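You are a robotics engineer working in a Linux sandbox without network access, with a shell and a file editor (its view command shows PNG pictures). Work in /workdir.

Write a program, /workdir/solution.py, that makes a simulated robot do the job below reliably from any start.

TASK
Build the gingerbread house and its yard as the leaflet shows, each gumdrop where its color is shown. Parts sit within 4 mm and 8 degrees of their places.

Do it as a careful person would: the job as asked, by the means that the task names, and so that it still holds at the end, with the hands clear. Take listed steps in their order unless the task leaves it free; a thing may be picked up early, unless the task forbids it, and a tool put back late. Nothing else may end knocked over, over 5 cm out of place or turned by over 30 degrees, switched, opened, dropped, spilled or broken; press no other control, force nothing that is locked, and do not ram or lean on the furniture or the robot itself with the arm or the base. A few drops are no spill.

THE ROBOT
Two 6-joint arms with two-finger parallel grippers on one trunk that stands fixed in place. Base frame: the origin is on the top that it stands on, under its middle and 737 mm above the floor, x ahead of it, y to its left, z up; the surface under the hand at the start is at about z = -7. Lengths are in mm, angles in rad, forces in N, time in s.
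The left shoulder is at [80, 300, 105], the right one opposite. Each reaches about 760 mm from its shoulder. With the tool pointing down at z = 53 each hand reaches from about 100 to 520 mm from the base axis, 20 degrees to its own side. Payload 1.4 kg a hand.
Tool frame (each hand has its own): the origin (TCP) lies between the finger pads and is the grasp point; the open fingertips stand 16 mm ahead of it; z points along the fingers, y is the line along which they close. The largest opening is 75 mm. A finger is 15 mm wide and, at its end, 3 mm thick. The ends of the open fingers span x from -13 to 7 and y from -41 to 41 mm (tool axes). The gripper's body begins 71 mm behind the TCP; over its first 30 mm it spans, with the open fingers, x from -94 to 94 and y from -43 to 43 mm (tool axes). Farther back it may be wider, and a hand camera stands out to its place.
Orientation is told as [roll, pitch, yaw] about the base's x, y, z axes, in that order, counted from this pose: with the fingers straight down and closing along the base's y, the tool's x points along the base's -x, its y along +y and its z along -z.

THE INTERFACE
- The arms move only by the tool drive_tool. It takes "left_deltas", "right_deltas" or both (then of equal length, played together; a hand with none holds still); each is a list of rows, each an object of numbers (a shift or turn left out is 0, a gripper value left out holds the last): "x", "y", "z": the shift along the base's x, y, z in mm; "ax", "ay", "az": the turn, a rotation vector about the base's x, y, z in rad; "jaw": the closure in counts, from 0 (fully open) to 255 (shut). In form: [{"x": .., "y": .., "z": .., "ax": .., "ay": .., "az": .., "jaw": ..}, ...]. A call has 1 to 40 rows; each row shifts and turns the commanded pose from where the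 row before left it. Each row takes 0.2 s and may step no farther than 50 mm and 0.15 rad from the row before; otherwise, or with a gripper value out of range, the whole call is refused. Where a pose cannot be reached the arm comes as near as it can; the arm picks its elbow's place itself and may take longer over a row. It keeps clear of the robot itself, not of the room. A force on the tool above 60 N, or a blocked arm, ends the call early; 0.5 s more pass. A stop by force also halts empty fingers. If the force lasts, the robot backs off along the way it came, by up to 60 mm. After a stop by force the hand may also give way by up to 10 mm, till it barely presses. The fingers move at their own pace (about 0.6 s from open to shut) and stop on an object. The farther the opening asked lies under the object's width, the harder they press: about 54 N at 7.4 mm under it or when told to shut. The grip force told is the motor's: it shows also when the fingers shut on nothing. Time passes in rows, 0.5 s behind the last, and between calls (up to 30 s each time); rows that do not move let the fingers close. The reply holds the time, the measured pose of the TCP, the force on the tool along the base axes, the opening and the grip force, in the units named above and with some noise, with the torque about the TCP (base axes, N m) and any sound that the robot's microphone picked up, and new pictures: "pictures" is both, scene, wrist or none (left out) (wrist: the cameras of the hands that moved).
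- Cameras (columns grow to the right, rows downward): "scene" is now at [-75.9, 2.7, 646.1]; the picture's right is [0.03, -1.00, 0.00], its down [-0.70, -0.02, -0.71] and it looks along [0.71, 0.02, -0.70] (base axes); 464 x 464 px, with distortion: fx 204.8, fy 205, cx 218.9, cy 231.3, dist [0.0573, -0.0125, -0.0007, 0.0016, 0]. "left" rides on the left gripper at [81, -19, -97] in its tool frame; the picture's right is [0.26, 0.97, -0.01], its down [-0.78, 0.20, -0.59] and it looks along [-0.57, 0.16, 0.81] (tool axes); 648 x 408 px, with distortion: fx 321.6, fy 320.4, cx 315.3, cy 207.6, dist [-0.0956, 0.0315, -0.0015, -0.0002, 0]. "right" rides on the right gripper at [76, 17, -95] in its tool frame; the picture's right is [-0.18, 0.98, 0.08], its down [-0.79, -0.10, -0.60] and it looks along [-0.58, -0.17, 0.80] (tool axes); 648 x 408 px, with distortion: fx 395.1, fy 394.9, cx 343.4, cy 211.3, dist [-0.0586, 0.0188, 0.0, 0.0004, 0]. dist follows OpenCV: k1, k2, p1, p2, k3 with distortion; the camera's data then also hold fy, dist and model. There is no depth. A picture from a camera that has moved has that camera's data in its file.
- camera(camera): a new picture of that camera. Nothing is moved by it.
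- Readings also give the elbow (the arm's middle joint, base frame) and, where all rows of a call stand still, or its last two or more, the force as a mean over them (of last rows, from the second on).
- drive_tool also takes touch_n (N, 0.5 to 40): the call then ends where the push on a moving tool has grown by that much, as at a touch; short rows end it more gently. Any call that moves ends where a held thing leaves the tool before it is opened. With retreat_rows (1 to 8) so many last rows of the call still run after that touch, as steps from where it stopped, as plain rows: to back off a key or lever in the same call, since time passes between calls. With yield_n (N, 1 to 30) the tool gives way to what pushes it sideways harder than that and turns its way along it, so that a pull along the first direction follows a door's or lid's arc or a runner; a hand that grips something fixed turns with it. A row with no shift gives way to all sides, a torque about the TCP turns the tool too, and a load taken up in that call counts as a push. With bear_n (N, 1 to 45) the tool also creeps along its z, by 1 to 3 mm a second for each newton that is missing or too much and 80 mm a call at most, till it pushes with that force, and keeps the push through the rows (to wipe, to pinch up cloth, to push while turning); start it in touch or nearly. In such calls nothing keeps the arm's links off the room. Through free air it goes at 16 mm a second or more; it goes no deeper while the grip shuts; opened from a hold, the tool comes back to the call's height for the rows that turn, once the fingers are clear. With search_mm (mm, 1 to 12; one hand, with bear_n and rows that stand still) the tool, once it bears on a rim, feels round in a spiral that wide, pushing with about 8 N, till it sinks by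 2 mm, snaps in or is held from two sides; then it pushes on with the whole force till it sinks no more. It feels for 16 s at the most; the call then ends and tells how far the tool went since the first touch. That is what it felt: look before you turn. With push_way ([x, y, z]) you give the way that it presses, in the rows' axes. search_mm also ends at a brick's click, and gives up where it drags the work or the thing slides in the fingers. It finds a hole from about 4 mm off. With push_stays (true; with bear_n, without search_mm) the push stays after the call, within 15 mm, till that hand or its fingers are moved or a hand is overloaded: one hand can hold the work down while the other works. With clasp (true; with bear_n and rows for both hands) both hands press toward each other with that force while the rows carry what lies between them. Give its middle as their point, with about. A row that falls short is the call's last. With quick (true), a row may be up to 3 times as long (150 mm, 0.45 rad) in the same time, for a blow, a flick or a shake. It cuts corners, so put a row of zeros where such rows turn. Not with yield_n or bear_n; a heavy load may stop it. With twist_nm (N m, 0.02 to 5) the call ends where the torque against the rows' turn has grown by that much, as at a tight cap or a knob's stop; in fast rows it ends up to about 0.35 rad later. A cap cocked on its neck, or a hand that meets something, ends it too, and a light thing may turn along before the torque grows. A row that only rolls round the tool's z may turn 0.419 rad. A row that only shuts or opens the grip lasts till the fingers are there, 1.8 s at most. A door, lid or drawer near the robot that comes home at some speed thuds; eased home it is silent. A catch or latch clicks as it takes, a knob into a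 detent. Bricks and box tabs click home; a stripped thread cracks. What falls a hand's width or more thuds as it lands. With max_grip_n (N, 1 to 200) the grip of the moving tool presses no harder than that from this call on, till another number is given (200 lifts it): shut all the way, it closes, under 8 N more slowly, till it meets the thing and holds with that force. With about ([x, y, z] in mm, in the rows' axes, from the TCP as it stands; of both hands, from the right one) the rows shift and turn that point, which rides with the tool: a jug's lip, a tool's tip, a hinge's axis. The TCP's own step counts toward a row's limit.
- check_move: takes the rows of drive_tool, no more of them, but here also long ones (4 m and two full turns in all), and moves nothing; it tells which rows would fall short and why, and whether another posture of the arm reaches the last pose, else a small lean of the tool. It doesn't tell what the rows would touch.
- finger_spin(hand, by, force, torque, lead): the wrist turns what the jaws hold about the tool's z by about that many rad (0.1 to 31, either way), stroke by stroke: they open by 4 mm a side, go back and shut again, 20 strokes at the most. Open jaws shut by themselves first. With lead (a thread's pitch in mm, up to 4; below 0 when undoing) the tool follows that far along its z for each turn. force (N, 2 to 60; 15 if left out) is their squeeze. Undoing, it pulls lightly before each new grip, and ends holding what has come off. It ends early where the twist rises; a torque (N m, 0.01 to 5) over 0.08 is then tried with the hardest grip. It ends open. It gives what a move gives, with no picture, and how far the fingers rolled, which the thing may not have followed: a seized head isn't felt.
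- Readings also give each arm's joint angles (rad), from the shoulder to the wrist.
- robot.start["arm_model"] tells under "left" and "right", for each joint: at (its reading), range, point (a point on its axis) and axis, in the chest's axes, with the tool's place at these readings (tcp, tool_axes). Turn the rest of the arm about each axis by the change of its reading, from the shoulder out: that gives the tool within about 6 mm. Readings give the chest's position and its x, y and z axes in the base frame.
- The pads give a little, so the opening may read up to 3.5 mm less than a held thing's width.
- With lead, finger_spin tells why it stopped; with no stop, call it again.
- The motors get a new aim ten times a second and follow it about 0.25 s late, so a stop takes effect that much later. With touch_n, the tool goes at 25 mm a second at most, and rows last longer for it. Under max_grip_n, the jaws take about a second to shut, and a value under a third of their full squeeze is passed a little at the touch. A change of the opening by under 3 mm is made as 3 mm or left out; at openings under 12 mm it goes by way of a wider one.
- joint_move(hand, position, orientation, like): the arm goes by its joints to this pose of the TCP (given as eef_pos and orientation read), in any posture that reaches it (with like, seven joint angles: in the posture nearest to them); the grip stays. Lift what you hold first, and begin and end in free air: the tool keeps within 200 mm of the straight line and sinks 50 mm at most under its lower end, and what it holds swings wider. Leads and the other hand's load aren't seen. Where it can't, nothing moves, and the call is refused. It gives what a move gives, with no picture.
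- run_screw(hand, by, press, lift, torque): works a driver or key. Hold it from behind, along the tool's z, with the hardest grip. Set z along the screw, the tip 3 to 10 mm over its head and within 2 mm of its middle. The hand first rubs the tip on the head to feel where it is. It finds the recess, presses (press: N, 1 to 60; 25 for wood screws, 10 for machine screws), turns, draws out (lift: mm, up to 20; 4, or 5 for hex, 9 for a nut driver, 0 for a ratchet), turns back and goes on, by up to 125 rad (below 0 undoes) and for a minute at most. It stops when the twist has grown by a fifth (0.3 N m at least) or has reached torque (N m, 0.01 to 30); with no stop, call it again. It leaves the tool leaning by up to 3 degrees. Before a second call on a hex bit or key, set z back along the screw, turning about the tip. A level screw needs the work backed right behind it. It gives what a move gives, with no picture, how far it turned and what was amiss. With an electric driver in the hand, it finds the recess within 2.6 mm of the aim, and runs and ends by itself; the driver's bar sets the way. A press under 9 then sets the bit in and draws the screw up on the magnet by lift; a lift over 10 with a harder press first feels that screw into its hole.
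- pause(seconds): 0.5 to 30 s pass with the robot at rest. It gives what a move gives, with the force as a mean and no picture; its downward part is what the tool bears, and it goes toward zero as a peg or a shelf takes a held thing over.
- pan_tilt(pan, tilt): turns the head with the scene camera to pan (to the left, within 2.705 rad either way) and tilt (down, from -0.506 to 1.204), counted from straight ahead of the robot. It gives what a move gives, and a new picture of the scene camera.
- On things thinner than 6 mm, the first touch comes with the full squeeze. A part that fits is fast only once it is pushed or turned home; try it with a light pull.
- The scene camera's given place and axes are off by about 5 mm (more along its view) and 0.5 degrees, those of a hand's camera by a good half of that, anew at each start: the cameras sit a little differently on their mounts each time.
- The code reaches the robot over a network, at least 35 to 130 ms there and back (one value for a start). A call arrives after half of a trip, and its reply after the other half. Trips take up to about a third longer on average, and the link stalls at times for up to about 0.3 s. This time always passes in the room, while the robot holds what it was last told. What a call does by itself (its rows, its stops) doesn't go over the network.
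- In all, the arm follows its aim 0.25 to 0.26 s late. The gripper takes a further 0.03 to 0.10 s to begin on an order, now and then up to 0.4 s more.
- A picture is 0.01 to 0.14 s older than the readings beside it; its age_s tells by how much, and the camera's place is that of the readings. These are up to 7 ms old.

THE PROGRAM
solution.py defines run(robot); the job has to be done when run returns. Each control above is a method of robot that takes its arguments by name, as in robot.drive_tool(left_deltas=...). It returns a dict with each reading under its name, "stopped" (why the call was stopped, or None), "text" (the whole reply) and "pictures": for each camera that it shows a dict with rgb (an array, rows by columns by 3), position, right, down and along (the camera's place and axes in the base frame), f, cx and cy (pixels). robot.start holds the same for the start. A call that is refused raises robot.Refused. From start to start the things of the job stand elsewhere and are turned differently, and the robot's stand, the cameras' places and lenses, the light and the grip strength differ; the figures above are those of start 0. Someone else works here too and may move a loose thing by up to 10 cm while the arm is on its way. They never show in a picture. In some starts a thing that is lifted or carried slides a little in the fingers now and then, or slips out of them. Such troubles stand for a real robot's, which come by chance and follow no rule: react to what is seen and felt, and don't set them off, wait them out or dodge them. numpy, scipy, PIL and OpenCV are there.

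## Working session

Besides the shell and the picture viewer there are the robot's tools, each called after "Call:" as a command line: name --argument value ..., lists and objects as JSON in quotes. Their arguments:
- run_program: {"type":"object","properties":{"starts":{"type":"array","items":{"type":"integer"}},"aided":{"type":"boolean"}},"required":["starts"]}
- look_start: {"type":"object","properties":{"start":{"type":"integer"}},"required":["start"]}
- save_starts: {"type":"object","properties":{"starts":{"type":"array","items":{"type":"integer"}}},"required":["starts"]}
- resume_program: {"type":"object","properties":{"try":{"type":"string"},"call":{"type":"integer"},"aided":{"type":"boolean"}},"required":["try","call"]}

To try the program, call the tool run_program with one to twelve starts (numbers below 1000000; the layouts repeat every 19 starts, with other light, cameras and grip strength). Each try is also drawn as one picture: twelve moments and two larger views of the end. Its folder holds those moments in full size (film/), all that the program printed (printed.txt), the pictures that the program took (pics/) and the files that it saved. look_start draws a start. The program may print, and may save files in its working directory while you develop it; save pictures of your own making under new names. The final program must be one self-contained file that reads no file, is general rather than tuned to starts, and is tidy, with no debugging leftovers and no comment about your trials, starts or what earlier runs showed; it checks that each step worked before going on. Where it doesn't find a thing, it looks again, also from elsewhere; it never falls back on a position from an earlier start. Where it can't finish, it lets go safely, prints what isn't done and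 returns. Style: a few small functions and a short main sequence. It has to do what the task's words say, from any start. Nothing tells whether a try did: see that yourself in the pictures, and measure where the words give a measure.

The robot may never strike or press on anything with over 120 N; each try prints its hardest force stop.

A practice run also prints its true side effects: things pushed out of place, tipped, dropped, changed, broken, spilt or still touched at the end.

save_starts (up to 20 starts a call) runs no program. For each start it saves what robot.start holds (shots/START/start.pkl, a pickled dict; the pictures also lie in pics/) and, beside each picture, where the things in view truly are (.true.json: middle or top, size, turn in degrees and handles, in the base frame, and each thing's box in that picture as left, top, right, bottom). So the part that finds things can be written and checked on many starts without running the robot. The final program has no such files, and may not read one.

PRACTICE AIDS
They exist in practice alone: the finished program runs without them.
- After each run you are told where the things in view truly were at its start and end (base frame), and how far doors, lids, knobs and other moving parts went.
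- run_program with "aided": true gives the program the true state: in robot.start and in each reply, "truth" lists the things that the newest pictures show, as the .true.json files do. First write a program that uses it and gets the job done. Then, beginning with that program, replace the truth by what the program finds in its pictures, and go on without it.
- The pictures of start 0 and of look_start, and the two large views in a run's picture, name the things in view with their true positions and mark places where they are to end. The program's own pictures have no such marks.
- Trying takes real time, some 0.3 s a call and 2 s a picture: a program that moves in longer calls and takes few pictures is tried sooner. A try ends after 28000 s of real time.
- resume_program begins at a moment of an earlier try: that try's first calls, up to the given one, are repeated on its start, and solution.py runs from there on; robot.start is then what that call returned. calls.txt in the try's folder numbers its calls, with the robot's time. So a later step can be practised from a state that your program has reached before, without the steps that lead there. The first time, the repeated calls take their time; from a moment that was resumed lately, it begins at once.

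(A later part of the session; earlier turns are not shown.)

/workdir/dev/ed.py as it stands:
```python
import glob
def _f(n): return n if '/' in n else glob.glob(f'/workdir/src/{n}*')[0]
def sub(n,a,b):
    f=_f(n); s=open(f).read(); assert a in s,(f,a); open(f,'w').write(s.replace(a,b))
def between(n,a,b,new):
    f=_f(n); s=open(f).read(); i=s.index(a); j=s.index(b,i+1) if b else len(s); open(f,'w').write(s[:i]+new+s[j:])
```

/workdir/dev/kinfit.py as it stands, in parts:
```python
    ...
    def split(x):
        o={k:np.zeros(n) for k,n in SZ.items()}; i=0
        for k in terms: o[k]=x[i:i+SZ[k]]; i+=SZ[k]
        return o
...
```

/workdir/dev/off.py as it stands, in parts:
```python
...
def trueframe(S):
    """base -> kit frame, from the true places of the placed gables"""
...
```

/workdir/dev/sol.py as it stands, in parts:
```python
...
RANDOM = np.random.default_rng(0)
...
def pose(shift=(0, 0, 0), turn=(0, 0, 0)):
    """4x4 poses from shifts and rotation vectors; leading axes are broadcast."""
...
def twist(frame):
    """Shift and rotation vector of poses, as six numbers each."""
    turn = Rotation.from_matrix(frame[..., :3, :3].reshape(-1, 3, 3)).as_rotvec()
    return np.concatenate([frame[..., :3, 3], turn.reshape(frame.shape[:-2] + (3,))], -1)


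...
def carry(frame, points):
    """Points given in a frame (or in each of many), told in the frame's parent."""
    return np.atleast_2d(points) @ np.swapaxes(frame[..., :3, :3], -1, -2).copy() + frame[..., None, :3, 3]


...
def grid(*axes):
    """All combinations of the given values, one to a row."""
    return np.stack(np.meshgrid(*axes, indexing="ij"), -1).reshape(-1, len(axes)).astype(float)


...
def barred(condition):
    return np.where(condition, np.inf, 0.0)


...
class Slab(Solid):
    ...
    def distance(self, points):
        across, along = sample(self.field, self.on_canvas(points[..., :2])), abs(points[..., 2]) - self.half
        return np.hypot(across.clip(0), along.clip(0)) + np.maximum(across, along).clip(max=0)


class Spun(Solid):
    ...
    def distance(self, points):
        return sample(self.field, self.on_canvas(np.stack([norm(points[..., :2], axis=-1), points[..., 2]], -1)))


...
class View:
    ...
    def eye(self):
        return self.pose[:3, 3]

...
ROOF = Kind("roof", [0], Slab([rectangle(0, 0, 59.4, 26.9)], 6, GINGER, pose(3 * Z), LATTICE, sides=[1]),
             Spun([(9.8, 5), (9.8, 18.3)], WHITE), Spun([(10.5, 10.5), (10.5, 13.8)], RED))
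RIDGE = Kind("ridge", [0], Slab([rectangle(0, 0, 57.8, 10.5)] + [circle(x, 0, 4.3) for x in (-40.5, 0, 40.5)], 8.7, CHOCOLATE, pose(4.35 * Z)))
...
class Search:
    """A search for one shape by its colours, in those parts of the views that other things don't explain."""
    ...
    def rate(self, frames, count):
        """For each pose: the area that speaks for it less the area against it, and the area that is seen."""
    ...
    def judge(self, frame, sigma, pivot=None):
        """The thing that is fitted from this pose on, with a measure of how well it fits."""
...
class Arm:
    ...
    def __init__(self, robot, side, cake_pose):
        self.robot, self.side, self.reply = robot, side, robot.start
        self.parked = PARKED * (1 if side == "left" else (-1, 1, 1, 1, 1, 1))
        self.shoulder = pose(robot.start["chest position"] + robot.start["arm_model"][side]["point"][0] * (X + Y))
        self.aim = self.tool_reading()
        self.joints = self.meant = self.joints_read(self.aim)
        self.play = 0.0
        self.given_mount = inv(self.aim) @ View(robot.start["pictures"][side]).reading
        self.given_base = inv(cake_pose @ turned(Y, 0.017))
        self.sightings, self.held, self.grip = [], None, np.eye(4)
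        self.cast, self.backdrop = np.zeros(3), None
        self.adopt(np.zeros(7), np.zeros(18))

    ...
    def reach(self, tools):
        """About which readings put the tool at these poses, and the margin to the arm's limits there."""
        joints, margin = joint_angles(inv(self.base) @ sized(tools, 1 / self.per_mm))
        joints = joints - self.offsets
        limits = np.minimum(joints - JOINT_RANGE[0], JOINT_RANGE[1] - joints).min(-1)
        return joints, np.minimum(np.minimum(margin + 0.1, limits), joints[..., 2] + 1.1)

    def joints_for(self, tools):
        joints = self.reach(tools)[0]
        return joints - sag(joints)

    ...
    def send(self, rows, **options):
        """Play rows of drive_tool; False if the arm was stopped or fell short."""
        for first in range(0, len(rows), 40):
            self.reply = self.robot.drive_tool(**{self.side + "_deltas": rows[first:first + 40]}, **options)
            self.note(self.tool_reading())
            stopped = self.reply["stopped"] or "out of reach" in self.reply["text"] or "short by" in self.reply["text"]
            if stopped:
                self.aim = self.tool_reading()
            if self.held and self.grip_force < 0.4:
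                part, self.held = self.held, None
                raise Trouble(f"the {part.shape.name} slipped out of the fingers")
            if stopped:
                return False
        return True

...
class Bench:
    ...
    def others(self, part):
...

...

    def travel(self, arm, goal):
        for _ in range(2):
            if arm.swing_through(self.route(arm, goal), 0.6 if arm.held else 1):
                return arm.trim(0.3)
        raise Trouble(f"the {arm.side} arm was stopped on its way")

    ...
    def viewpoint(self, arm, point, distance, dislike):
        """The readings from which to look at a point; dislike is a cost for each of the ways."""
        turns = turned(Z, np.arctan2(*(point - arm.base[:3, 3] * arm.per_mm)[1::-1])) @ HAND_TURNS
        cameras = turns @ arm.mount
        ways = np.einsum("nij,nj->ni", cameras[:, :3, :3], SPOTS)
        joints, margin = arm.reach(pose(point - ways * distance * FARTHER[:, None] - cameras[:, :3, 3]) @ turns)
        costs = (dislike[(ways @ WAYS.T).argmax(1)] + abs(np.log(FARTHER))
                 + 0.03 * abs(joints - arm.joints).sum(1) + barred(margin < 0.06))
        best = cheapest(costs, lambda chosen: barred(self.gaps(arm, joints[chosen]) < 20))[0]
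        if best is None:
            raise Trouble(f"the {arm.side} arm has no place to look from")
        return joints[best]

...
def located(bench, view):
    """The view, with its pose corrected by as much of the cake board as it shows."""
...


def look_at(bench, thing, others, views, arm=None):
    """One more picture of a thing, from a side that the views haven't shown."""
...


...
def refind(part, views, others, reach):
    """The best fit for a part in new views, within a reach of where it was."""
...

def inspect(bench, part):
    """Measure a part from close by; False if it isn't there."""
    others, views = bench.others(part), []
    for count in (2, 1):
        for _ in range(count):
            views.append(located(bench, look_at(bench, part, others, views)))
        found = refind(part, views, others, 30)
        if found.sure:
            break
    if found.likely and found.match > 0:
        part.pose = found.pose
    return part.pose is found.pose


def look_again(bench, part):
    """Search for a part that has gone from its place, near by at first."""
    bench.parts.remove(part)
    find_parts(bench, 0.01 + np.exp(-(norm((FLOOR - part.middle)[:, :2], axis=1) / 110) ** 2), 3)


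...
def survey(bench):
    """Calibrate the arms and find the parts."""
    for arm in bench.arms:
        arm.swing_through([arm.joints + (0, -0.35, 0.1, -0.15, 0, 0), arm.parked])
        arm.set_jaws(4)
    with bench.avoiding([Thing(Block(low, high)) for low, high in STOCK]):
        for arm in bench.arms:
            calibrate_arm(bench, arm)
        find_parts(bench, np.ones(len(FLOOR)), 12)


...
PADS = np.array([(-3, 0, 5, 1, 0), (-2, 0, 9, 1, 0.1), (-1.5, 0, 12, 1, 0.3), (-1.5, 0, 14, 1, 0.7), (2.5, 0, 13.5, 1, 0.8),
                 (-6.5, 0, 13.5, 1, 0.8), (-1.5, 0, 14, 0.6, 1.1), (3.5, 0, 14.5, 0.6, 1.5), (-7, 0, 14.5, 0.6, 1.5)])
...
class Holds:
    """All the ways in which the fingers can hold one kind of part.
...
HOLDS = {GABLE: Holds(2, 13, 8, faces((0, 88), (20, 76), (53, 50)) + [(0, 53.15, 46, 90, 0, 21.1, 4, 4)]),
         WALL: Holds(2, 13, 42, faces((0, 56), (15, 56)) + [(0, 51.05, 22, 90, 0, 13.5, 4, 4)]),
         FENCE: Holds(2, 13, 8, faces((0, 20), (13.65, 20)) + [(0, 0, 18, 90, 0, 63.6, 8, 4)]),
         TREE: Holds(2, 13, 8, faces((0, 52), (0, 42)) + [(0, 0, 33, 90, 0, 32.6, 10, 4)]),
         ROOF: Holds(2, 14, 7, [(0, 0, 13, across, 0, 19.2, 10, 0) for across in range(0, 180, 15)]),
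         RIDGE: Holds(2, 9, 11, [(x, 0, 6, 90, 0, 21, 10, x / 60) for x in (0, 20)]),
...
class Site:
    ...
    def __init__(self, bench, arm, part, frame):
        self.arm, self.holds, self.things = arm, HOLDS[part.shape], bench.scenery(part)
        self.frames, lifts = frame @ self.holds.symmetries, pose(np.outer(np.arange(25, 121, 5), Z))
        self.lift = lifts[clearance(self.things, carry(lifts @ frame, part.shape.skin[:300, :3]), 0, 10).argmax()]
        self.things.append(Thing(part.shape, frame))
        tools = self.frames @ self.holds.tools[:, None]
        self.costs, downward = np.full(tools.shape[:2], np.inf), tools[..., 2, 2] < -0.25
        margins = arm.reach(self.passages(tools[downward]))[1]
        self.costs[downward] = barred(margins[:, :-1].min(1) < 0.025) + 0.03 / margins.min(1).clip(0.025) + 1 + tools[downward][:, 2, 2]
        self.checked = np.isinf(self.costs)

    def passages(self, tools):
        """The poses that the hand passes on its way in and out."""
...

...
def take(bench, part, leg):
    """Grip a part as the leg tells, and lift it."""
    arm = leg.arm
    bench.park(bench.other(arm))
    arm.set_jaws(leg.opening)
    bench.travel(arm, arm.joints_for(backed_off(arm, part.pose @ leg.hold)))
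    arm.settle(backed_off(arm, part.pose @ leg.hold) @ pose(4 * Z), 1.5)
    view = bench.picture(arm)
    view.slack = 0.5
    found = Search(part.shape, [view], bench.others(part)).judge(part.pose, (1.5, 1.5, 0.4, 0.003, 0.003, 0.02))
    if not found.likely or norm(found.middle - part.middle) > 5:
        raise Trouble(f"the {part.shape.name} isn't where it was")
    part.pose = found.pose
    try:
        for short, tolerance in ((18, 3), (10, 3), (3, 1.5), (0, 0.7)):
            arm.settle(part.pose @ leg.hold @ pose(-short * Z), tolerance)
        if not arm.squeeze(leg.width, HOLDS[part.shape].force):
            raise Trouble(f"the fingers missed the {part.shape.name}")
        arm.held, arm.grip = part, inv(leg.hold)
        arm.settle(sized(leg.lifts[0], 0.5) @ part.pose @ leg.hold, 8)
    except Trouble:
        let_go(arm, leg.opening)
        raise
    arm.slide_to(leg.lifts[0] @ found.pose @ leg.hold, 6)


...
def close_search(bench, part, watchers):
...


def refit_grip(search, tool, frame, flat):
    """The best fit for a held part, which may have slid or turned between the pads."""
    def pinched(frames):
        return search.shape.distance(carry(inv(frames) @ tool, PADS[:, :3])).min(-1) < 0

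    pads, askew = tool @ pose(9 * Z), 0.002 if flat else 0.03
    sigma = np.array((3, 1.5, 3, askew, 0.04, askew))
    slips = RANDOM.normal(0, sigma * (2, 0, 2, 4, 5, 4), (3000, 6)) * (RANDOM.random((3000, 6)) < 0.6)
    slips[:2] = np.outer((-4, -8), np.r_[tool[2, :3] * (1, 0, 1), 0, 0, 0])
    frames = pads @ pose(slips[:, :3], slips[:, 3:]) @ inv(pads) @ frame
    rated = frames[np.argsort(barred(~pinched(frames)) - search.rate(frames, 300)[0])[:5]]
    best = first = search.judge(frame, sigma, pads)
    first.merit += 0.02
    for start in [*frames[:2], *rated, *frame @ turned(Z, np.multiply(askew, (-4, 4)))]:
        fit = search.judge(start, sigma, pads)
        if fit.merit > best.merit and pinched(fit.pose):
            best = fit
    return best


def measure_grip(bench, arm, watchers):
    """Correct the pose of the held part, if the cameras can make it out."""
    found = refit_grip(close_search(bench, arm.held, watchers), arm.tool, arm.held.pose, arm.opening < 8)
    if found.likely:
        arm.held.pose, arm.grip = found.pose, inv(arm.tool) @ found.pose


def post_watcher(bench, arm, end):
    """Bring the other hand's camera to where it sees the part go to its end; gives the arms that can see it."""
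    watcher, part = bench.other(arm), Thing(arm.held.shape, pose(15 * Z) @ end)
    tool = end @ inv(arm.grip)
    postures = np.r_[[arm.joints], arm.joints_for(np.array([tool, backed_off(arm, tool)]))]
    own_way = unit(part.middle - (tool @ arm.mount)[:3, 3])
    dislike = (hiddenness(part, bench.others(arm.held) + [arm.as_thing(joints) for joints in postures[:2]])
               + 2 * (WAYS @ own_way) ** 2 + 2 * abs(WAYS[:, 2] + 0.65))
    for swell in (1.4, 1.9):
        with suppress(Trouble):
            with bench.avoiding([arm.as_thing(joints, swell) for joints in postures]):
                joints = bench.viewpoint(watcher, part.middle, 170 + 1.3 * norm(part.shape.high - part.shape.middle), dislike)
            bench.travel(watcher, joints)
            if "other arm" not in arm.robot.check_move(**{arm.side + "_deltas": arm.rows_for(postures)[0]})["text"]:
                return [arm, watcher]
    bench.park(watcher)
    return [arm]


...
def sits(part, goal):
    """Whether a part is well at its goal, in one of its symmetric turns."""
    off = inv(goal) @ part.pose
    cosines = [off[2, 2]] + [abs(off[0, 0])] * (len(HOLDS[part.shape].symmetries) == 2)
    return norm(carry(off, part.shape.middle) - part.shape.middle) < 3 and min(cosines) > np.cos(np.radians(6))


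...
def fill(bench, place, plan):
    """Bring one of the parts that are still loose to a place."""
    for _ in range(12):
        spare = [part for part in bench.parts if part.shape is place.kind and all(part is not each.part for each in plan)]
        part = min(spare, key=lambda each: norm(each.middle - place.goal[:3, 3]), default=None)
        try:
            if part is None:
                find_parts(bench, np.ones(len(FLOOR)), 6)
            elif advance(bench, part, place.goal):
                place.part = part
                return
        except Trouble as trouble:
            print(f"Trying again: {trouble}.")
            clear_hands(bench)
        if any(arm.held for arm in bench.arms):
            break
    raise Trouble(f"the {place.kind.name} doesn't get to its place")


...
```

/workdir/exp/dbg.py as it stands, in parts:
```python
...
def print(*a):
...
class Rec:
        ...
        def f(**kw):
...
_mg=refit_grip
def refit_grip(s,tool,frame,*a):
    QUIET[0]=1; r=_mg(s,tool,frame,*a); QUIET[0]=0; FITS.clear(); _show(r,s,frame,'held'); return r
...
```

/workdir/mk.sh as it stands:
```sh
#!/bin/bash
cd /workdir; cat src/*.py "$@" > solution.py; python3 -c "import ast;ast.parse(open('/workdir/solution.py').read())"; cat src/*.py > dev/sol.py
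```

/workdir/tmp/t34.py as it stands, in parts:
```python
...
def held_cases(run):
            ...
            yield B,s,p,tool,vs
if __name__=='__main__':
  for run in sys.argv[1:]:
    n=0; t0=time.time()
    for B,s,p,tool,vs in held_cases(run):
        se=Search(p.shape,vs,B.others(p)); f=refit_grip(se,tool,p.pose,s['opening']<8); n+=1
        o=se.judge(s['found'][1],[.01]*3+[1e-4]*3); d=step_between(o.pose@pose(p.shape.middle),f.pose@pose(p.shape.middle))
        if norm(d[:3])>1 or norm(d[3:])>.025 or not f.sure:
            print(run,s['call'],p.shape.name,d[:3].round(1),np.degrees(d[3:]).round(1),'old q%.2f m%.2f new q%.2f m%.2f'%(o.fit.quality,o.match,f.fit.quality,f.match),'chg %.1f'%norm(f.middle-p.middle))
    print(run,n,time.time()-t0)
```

```bash
cd /workdir && cat > tmp/t38.py <<'E'
import sys; sys.path[:0]=['dev','tmp']
from t34 import *
np.set_printoptions(precision=1)
for run in sys.argv[1:]:
  W=None; last=0
  for B,s,p,tool,vs in held_cases(run):
    W=W or trueframe(B.D[0])
    if p.shape is ROOF and s['call']>last+20:
        last=s['call']; se=Search(ROOF,vs,B.others(p)); pads=tool@pose(9*Z); R=[]
        for k in np.arange(.88,1.005,.01):
            Q=tool@np.diag([1,k,1,1])@inv(tool)
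            R.append((max((se.judge(Q@tool@pose(d)@inv(tool)@p.pose,(3,1.5,3,.03,.04,.03),pads) for d in grid((-3,0,3),[0],(-3,0,3))),key=lambda f:f.merit),k))
        g,k=max(R,key=lambda x:x[0].fit.quality)
        t=min([W(t['centre']) for t in s['truth'] if 'roof' in t['name']],key=lambda t:norm(t-g.middle))
        r=next(t[3] for t in B.D[5][s['call']-1::-1] if t[0]=='drive_tool')
        print(run,s['call'],s['side'][0],'k %.2f q %.2f (1: %.2f)'%(k,g.fit.quality,R[-1][0].fit.quality),'roof-truth',g.middle-t,'open %.1f'%(s['opening']*vs[0].arm.per_mm),r[s['side']+'_grip_force'],'axis',(inv(p.pose)@tool)[:3,1],[t['size'] for t in s['truth'] if 'roof' in t['name']])
    if p.shape is RIDGE: break
E
export OMP_NUM_THREADS=1; python3 tmp/t38.py 028_start{45,39,48,50} > tmp/o1 & python3 tmp/t38.py 022_start{56,45,8} > tmp/o2; wait; cat tmp/o1 tmp/o2; grep -h "grip True w19\|grip True w20" runs/028*/log.txt
```

```text
028_start45 308 l k 0.92 q 0.58 (1: 0.44) roof-truth [-1.3 -1.   0.6] open 17.1 13.5 axis [-0.7  0.7 -0. ] [[121.0, 55.0, 19.0], [121.0, 55.0, 19.0]]
028_start45 372 l k 0.95 q 0.69 (1: 0.56) roof-truth [-0.3 -0.6 -0.4] open 17.3 14.3 axis [ 0.9 -0.5  0. ] [[121.0, 55.0, 19.0], [121.0, 55.0, 19.0]]
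028_start45 412 r k 0.95 q 0.73 (1: 0.56) roof-truth [ 1.  -0.4 -0.2] open 17.3 14.6 axis [-0.3 -1.   0. ] [[121.0, 55.0, 19.0], [121.0, 55.0, 19.0]]
028_start39 296 l k 0.97 q 0.71 (1: 0.61) roof-truth [ 0.1  0.5 -0.4] open 17.4 19.6 axis [ 0.7 -0.7  0. ] [[123.0, 56.0, 19.0], [123.0, 56.0, 19.0]]
028_start39 337 r k 0.96 q 0.69 (1: 0.52) roof-truth [-0.5 -0.6  0.4] open 17.4 14.2 axis [-0.9 -0.5  0. ] [[123.0, 56.0, 19.0], [123.0, 56.0, 19.0]]
028_start48 301 l k 0.97 q 0.63 (1: 0.56) roof-truth [0.2 0.2 0.9] open 17.7 7.5 axis [ 0.7 -0.7 -0. ] [[122.0, 55.0, 19.0], [122.0, 55.0, 19.0]]
028_start48 341 r k 0.97 q 0.68 (1: 0.60) roof-truth [ 0.4 -0.2 -1. ] open 17.4 13.7 axis [ 0.7  0.7 -0. ] [[122.0, 55.0, 19.0], [122.0, 55.0, 19.0]]
028_start50 295 l k 0.98 q 0.65 (1: 0.61) roof-truth [-0.4  0.1  0.3] open 17.7 15.2 axis [ 0.7 -0.7 -0. ] [[118.0, 53.0, 18.0], [118.0, 53.0, 18.0]]
028_start50 333 r k 0.98 q 0.63 (1: 0.56) roof-truth [-0.4  0.6 -0.2] open 17.7 15.3 axis [-0.9 -0.5  0. ] [[118.0, 53.0, 18.0], [118.0, 53.0, 18.0]]
022_start56 386 r k 0.93 q 0.50 (1: 0.38) roof-truth [-0.3  0.3  0.2] open 16.9 17.6 axis [ 0.7 -0.7 -0. ] [[119.0, 54.0, 18.0], [119.0, 54.0, 18.0]]
022_start56 435 r k 0.94 q 0.57 (1: 0.40) roof-truth [ 0.7  0.7 -0.3] open 17.2 19.5 axis [-1.  -0.3 -0. ] [[119.0, 54.0, 18.0], [119.0, 54.0, 18.0]]
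022_start45 286 l k 0.93 q 0.58 (1: 0.47) roof-truth [-0.  -0.2 -0.2] open 17.1 18.5 axis [ 0.7 -0.7 -0. ] [[121.0, 55.0, 19.0], [121.0, 55.0, 19.0]]
022_start45 321 r k 0.94 q 0.72 (1: 0.53) roof-truth [ 1.1  0.  -0.2] open 17.1 19.2 axis [-0.3 -1.   0. ] [[121.0, 55.0, 19.0], [121.0, 55.0, 19.0]]
022_start8 314 l k 0.95 q 0.65 (1: 0.58) roof-truth [0.3 0.2 0.1] open 17.2 19.3 axis [ 0.7 -0.7 -0. ] [[121.0, 54.0, 18.0], [121.0, 54.0, 18.0]]
022_start8 357 l k 0.95 q 0.75 (1: 0.49) roof-truth [-0.4  0.3  0.8] open 17.0 19.2 axis [-1.   0.3  0. ] [[121.0, 54.0, 18.0], [121.0, 54.0, 18.0]]
022_start8 393 r k 0.96 q 0.71 (1: 0.53) roof-truth [0.8 0.  0.4] open 17.2 19.4 axis [-0.7 -0.7 -0. ] [[121.0, 54.0, 18.0], [121.0, 54.0, 18.0]]
[289]    grip True w19.8 18.6/7.5 18.3/8.9 18.0/13.8 18.0/19.7
[331]    grip True w19.8 18.3/7.2 18.3/9.3 18.3/9.8 18.0/14.5
[443]    grip True w19.3 19.5/6.4
[302]    grip True w19.5 18.2/5.0 17.9/8.3 17.9/9.7 17.4/14.3
[365]    grip True w19.5 18.2/8.2 17.6/13.6 17.6/15.3
[406]    grip True w19.5 17.9/7.8 17.9/10.2 17.6/14.7
[487]    grip True w19.0 18.8/3.5
[295]    grip True w19.7 18.5/5.3 17.4/20.0
[334]    grip True w19.7 18.1/6.7 18.1/10.3 17.8/14.0
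[413]    grip True w19.2 19.2/7.4
[288]    grip True w19.0 17.9/8.4 17.5/10.4 17.5/15.3
[326]    grip True w19.0 17.9/10.1 17.5/16.0
[368]    grip True w20.8 20.1/10.6
```

```bash
cd /workdir && PYTHONPATH=dev python3 - <<'E'
from ed import *
between('80','def refit_grip','def post_watcher','''def refit_grip(search, tool, frame, flat):
    """The best fit for a held part, which may have slid or turned between the pads."""
    def unpinched(frames):
        return barred(search.shape.distance(carry(inv(frames) @ tool, PADS[:, :3])).min(-1) > 1)

    def demerit(fit):
        return unpinched(fit.pose) + norm(twist(inv(pads) @ fit.pose @ inv(frame) @ pads) * np.repeat((0.005, 0.6), 3)) - fit.merit

    pads, askew = tool @ pose(9 * Z), 0.002 if flat else 0.03
    down = np.outer((0, 4, 8), -tool[2, :3] * (1, 0, 1))
    slips = pose(RANDOM.normal(0, (6, 0, 6), (1500, 3)), RANDOM.normal(0, 0.25 * Y, (1500, 3)) * RANDOM.integers(2, size=(1500, 1)))
    frames = pads @ np.r_[pose(down), slips] @ inv(pads) @ frame
    rated = frames[np.argsort(unpinched(frames) - search.rate(frames, 300)[0])[:4]]
    return min((search.judge(start, (3, 1.5, 3, askew, 0.04, askew), pads) for start in [*frames[:3], *rated]), key=demerit)


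def measure_grip(bench, arm, watchers):
    """Correct the pose of the held part, which gives a little in the grip, if the cameras can make it out."""
    give = inv(arm.grip) @ np.diag([1, np.clip(arm.opening * arm.per_mm / arm.width, 0.92, 1), 1, 1]) @ arm.grip
    found = refit_grip(close_search(bench, arm.held, watchers), arm.tool, arm.held.pose @ give, arm.width < 8)
    if found.likely:
        arm.held.pose = found.pose @ inv(give)
        arm.grip = inv(arm.tool) @ arm.held.pose


''')
sub('80','arm.held, arm.grip = part, inv(leg.hold)','arm.held, arm.grip, arm.width = part, inv(leg.hold), leg.width')
sub('50','''        self.sightings, self.held, self.grip = [], None, np.eye(4)
''','''        self.sightings, self.failed = [], []
        self.held, self.grip, self.width = None, np.eye(4), 0.0
''')
sub('50','''if self.held and self.grip_force < 0.4:''','''if self.held and (self.grip_force < 0.4 or "left the tool" in self.reply["text"]):''')
sub('50','''    def joints_for(self''','''    def reluctance(self, joints):
        """A cost for postures that are like those in which something has just gone wrong."""
        return sum(2 * np.exp(-((joints - each) ** 2).sum(-1) / 0.4) for each in self.failed)

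    def joints_for(self''')
sub('60','''+ 0.03 * abs(joints - arm.joints).sum(1) + barred''','''+ 0.03 * abs(joints - arm.joints).sum(1) + arm.reluctance(joints) + barred''')
sub('70','''        margins = arm.reach(self.passages(tools[downward]))[1]
        self.costs[downward] = barred(margins[:, :-1].min(1) < 0.025) + 0.03 / margins.min(1).clip(0.025) + 1 + tools[downward][:, 2, 2]
''','''        joints, margins = arm.reach(self.passages(tools[downward]))
        self.costs[downward] = (barred(margins[:, :-1].min(1) < 0.025) + 0.03 / margins.min(1).clip(0.025)
                                + 1 + tools[downward][:, 2, 2] + arm.reluctance(joints[:, 1]))
''')
sub('70','ROOF: Holds(2, 14, 7, [(0, 0, 13, across, 0, 19.2, 10, 0)','ROOF: Holds(2, 6, 7, [(0, 0, 13, across, 0, 18.2, 11, 0)')
sub('90','''            print(f"Trying again: {trouble}.")
''','''            print(f"Trying again: {trouble}.")
            for arm in bench.arms:
                arm.failed.append(arm.meant)
''')
sub('90','''    for _ in range(12):
        spare''','''    for arm in bench.arms:
        arm.failed.clear()
    for _ in range(12):
        spare''')
sub('60','''    def travel(self, arm, goal):
''','''    def travel(self, arm, goal):
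        arm.meant = goal
''')
sub('90','< 3 and min(cosines) > np.cos(np.radians(6))','< 3.3 and min(cosines) > np.cos(np.radians(7))')
between('65','def inspect','def look_again','''def inspect(bench, part):
    """Measure a part from close by; False if it isn't there."""
    others, views = bench.others(part), []
    for count in (2, 1, 1):
        for _ in range(count):
            views.append(located(bench, look_at(bench, part, others, views)))
        found = refind(part, views, others, 30)
        stayed = norm(found.middle - part.middle) < 15
        if found.likely and found.match > 0:
            part.pose = found.pose
        if found.sure and stayed or not found.likely and count == 1:
            break
    return part.pose is found.pose


''')
E
./mk.sh exp/dbg.py; python3 - <<'E'
s=open('/workdir/tmp/t34.py').read(); i=s.index("if __name__")
open('/workdir/tmp/t34.py','w').write(s[:i]+'''if __name__=='__main__':
  E={}
  for run in sys.argv[1:]:
    W=None
    for B,s,p,tool,vs in held_cases(run):
        W=W or trueframe(B.D[0]); T=[W(t['centre']) for t in s['truth'] if p.shape.name in t['name']]
        if not T: continue
        t=min(T,key=lambda t:norm(t-p.middle))
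        if norm(t-p.middle)>15: continue
        o=s['opening']*vs[0].arm.per_mm; w=min(HOLDS[p.shape].widths,key=lambda w:abs(w-o)); grip=inv(tool)@p.pose
        give=inv(grip)@np.diag([1,np.clip(o/w,.92,1),1,1])@grip
        se=Search(p.shape,vs,B.others(p)); f=refit_grip(se,tool,p.pose@give,w<8)
        old=se.judge(s['found'][1],[.01]*3+[1e-4]*3)
        E.setdefault(p.shape.name.split()[-1],[]).append(np.r_[f.middle-t,old.middle-t,100*f.fit.quality,100*old.fit.quality,np.degrees(norm(twist(f.pose@inv(give)@inv(p.pose))[3:]))])
  np.set_printoptions(precision=1)
  for k,e in E.items(): e=np.array(e); print(k,len(e),'mean',e.mean(0),'max',abs(e).max(0)[[0,1,2,3,4,5,8]])
''')
E
export OMP_NUM_THREADS=1; python3 tmp/t34.py 028_start45 028_start48 022_start8 022_start56 > tmp/o1 & python3 tmp/t34.py 028_start39 028_start50 022_start39 022_start45 > tmp/o2; wait; cat tmp/o1 tmp/o2; cat tmp/pl.sh tmp/t12.py
```

```text
gable 20 mean [ 0.  -0.1  0.   0.3 -0.   0.  60.6 57.5  0.2] max [0.9 1.  0.9 1.2 0.9 0.8 0.5]
wall 24 mean [ 0.2  0.1  0.2  0.2  0.2  0.4 52.5 50.7  0.3] max [1.  1.1 1.2 1.  1.3 1.2 1.1]
roof 26 mean [-0.  -0.3  0.2  0.5 -0.6 -2.  60.3 48.8  1.5] max [1.2 3.4 1.8 1.7 3.8 8.5 4.3]
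ridge 8 mean [ 0.3 -0.3  0.2  0.3 -0.1 -0.  67.4 65.4  0.5] max [1.4 1.  1.5 1.5 0.8 0.9 1.1]
chimney 8 mean [ 0.3 -0.3  0.7  0.2 -0.3  0.8 50.8 50.   0.5] max [2.6 0.9 1.6 1.2 1.  1.6 1. ]
fence 18 mean [-0.2 -0.9  0.6 -0.2 -1.2  0.6 58.4 54.1  0.4] max [2.1 2.2 1.7 2.2 2.6 1.6 1. ]
tree 23 mean [-0.3 -0.2  0.7 -0.3 -0.3  0.8 54.  50.1  0.2] max [1.4 1.1 1.6 1.3 1.  1.7 0.9]
pumpkin 8 mean [-0.1 -0.6  0.5 -0.  -0.8  0.5 42.  42.4  0.6] max [1.  1.2 1.5 0.8 1.2 1.6 3.2]
gumdrop 4 mean [ 0.3 -1.3 -0.5  6.4 -0.8  3.9 34.6 32.7  0.1] max [ 1.2  1.6  0.8 28.2  1.7 13.3  0.2]
gable 18 mean [ 0.2  0.  -0.3  0.5  0.1 -0.3 59.9 56.9  0.2] max [1.3 0.8 1.  1.7 0.7 0.9 0.4]
wall 19 mean [ 0.4 -0.   0.2  0.4  0.2  0.3 54.4 51.8  0.3] max [1.  0.7 1.6 1.  1.2 1.6 1.2]
roof 16 mean [-0.2 -0.   0.2  0.4  0.6 -1.  65.1 55.   1. ] max [1.1 0.6 0.9 1.5 1.9 2.5 2.3]
ridge 10 mean [-0.6  0.3  0.8 -0.5  0.4  0.8 69.6 67.3  1.1] max [1.6 1.  1.6 1.4 0.9 1.5 4.1]
chimney 8 mean [ 0.  -0.2  0.6  0.1 -0.2  0.6 54.3 53.4  0.6] max [1.  0.8 1.3 1.  0.9 1.1 0.9]
fence 19 mean [-0.5 -0.2  0.5 -0.7 -0.3  0.7 57.8 54.2  0.3] max [1.4 2.7 1.7 1.9 3.5 1.7 1.4]
tree 30 mean [-0.3 -0.2  0.5 -0.1 -0.2  0.5 54.3 47.6  0.1] max [1.4 1.6 1.8 1.5 1.7 1.9 0.4]
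pumpkin 6 mean [ 0.3 -0.5  0.4  0.3 -0.6  0.4 50.4 48.5  0.8] max [1.3 1.2 0.8 1.4 1.1 0.6 3.6]
gumdrop 10 mean [-0.5  0.2 -0.1 -0.4  0.2  0.  49.4 45.9  0.1] max [1.3 0.9 1.1 1.5 0.7 1.  0.2]
export OMP_NUM_THREADS=1; python3 tmp/t12.py 015_start{39,40,42,43} 016_start{45,48,49,50,51} > tmp/o1 2>&1 & python3 tmp/t12.py 016_start{52,53,54,56} 013_start{0,22,6,9,36,8} > tmp/o2 2>&1; wait; cat tmp/o1 tmp/o2
import sys; sys.path[:0]=['dev','tmp']
from ref import *
for run in sys.argv[1:] or RUNS+OLD:
    B,S,V=load(run); B.parts=reference(run,B,S,None); B.avoided=[]; left=list(B.parts); out=[]; t0=time.time()
    for kind,goal in places((RED,GREEN,YELLOW,PURPLE)):
        p=min((x for x in left if x.shape is kind),key=lambda x:x.middle[0]); left.remove(p); s=kind.name[:3]+'_'*int(tilt(p)>60)
        for k in range(4):
            try: l=plan_move(B,p,goal)
            except Trouble: s+='**'; break
            s+=f"{l.arm.side[0].upper()}{l.cost:.1f}"
            if norm(l.end[:3,3]-goal[:3,3])<1: break
            p.pose=l.end if l.end[2,2]>.99 else pose(l.end[:3,3]-4*Z)
        if k or '*' in s or l.cost>1.5: out.append(s)
        p.pose=goal
    print(run[4:],f'{time.time()-t0:.0f}s',*out,flush=True)
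```

```bash
cd /workdir && for s in 45 48 50; do grep -h "grip [TF]" runs/028_start$s/log.txt | grep -v "w19" | awk '{$1="";$2="";$3="";printf "%s;",$0}' | tr -s ' '; echo; done; sed -i 's/for kind,goal in places((RED,GREEN,YELLOW,PURPLE)):/for kind,goal in [(x.kind,x.goal) for x in places((RED,GREEN,YELLOW,PURPLE))]:/' tmp/t12.py; bash tmp/pl.sh
```

```text
 w6.1 5.6/13.0; w6.1 5.6/13.1; w6.1 5.3/8.6 5.3/13.3; w6.1 5.3/10.5 5.3/13.3; w21.4 21.3/8.5 21.0/9.6; w6.1 5.3/11.2 5.3/13.8; w6.1 5.3/13.5; w6.1 5.3/12.7 4.8/51.6; w6.1 5.6/10.0 5.0/11.4 5.0/22.1; w28.5 27.7/2.9; w15.8 14.8/1.4 14.3/3.1;
 w6.2 5.5/9.9 5.5/11.9 5.2/54.5; w6.2 5.5/14.7; w6.2 5.5/13.4; w6.2 5.5/13.8; w21.5 21.1/8.1 20.7/9.3; w6.2 5.5/7.5 5.5/12.3 5.2/14.1; w6.2 5.2/13.7; w6.2 5.5/9.2 4.8/54.5; w6.2 5.5/7.0 5.2/12.4 5.2/14.5; w6.2 5.5/7.2 5.2/13.0; w28.7 27.8/3.3; w15.9 15.2/2.2;
 w5.9 5.3/10.6 5.3/14.3; w5.9 5.3/14.9; w5.9 5.3/13.9; w5.9 4.9/14.5; w20.8 20.1/10.6; w18.5 18.6/6.9; w5.9 4.9/12.4 4.9/15.1; w5.9 4.9/13.9; w5.9 4.9/14.0; w5.9 4.9/13.7;
start39 15s ridR2.4 treL0.2R0.3 redR2.2
start40 14s walR1.8 ridR2.3 treL0.7R0.4 redR2.2 greR1.5
start42 16s ridR2.7 treL0.1R0.3 redR1.9 greR2.0
start43 26s walR1.8 ridR2.5 treL0.2R0.3 redR2.3 gre_R1.3R1.9 yelR1.5
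start45 34s walR1.7 walL1.5 ridR2.4 treL0.2R0.3 redR1.8 gre_R1.2R1.5
start48 41s ridR2.2 treL0.3R0.7 redR2.6 greR1.6 yel_R1.2L1.1
start49 22s gabL1.6 ridL2.8 treL0.2R0.3 redL3.5 greR1.8
start50 46s ridR2.5 treL0.3R0.4 pumR3.0 redR3.6 greR1.1R2.0
start51 19s ridR2.6 treL0.2R0.5 redR2.3 greR1.7
start52 18s walL1.5 ridR2.4 treL0.3R0.3 redR1.6 greR1.5
start53 52s ridR2.4 treL0.4R0.3 red_R2.3L1.7 greR1.7 yel_R2.1R1.1
start54 29s walL1.7 ridR2.5 treL0.4R0.4 pumR2.6 redR0.8L1.7 greR1.6
start56 15s walR1.7 ridR2.4 treL0.2R0.2 redR2.1 greR1.6
start0 35s ridR2.8 treL0.2R0.4 redR0.8L2.0 greR1.7 yel_R1.5L1.1
start22 33s rooR1.7 ridR2.1 redR1.7 gre_R7.1R1.7
start6 25s walL1.7 ridR2.4 treL0.4R0.3 red_R2.1L1.7 greR1.7
start9 27s gabL2.3 ridR3.1 treL0.2R0.2 redR1.9 gre_L2.9R2.3
start36 16s walR1.7 ridR2.6 treL0.3R1.6 redR2.0 greR1.8
start8 15s ridR2.4 treL0.3R0.4 pumR1.5 redR1.8 greR1.6
```

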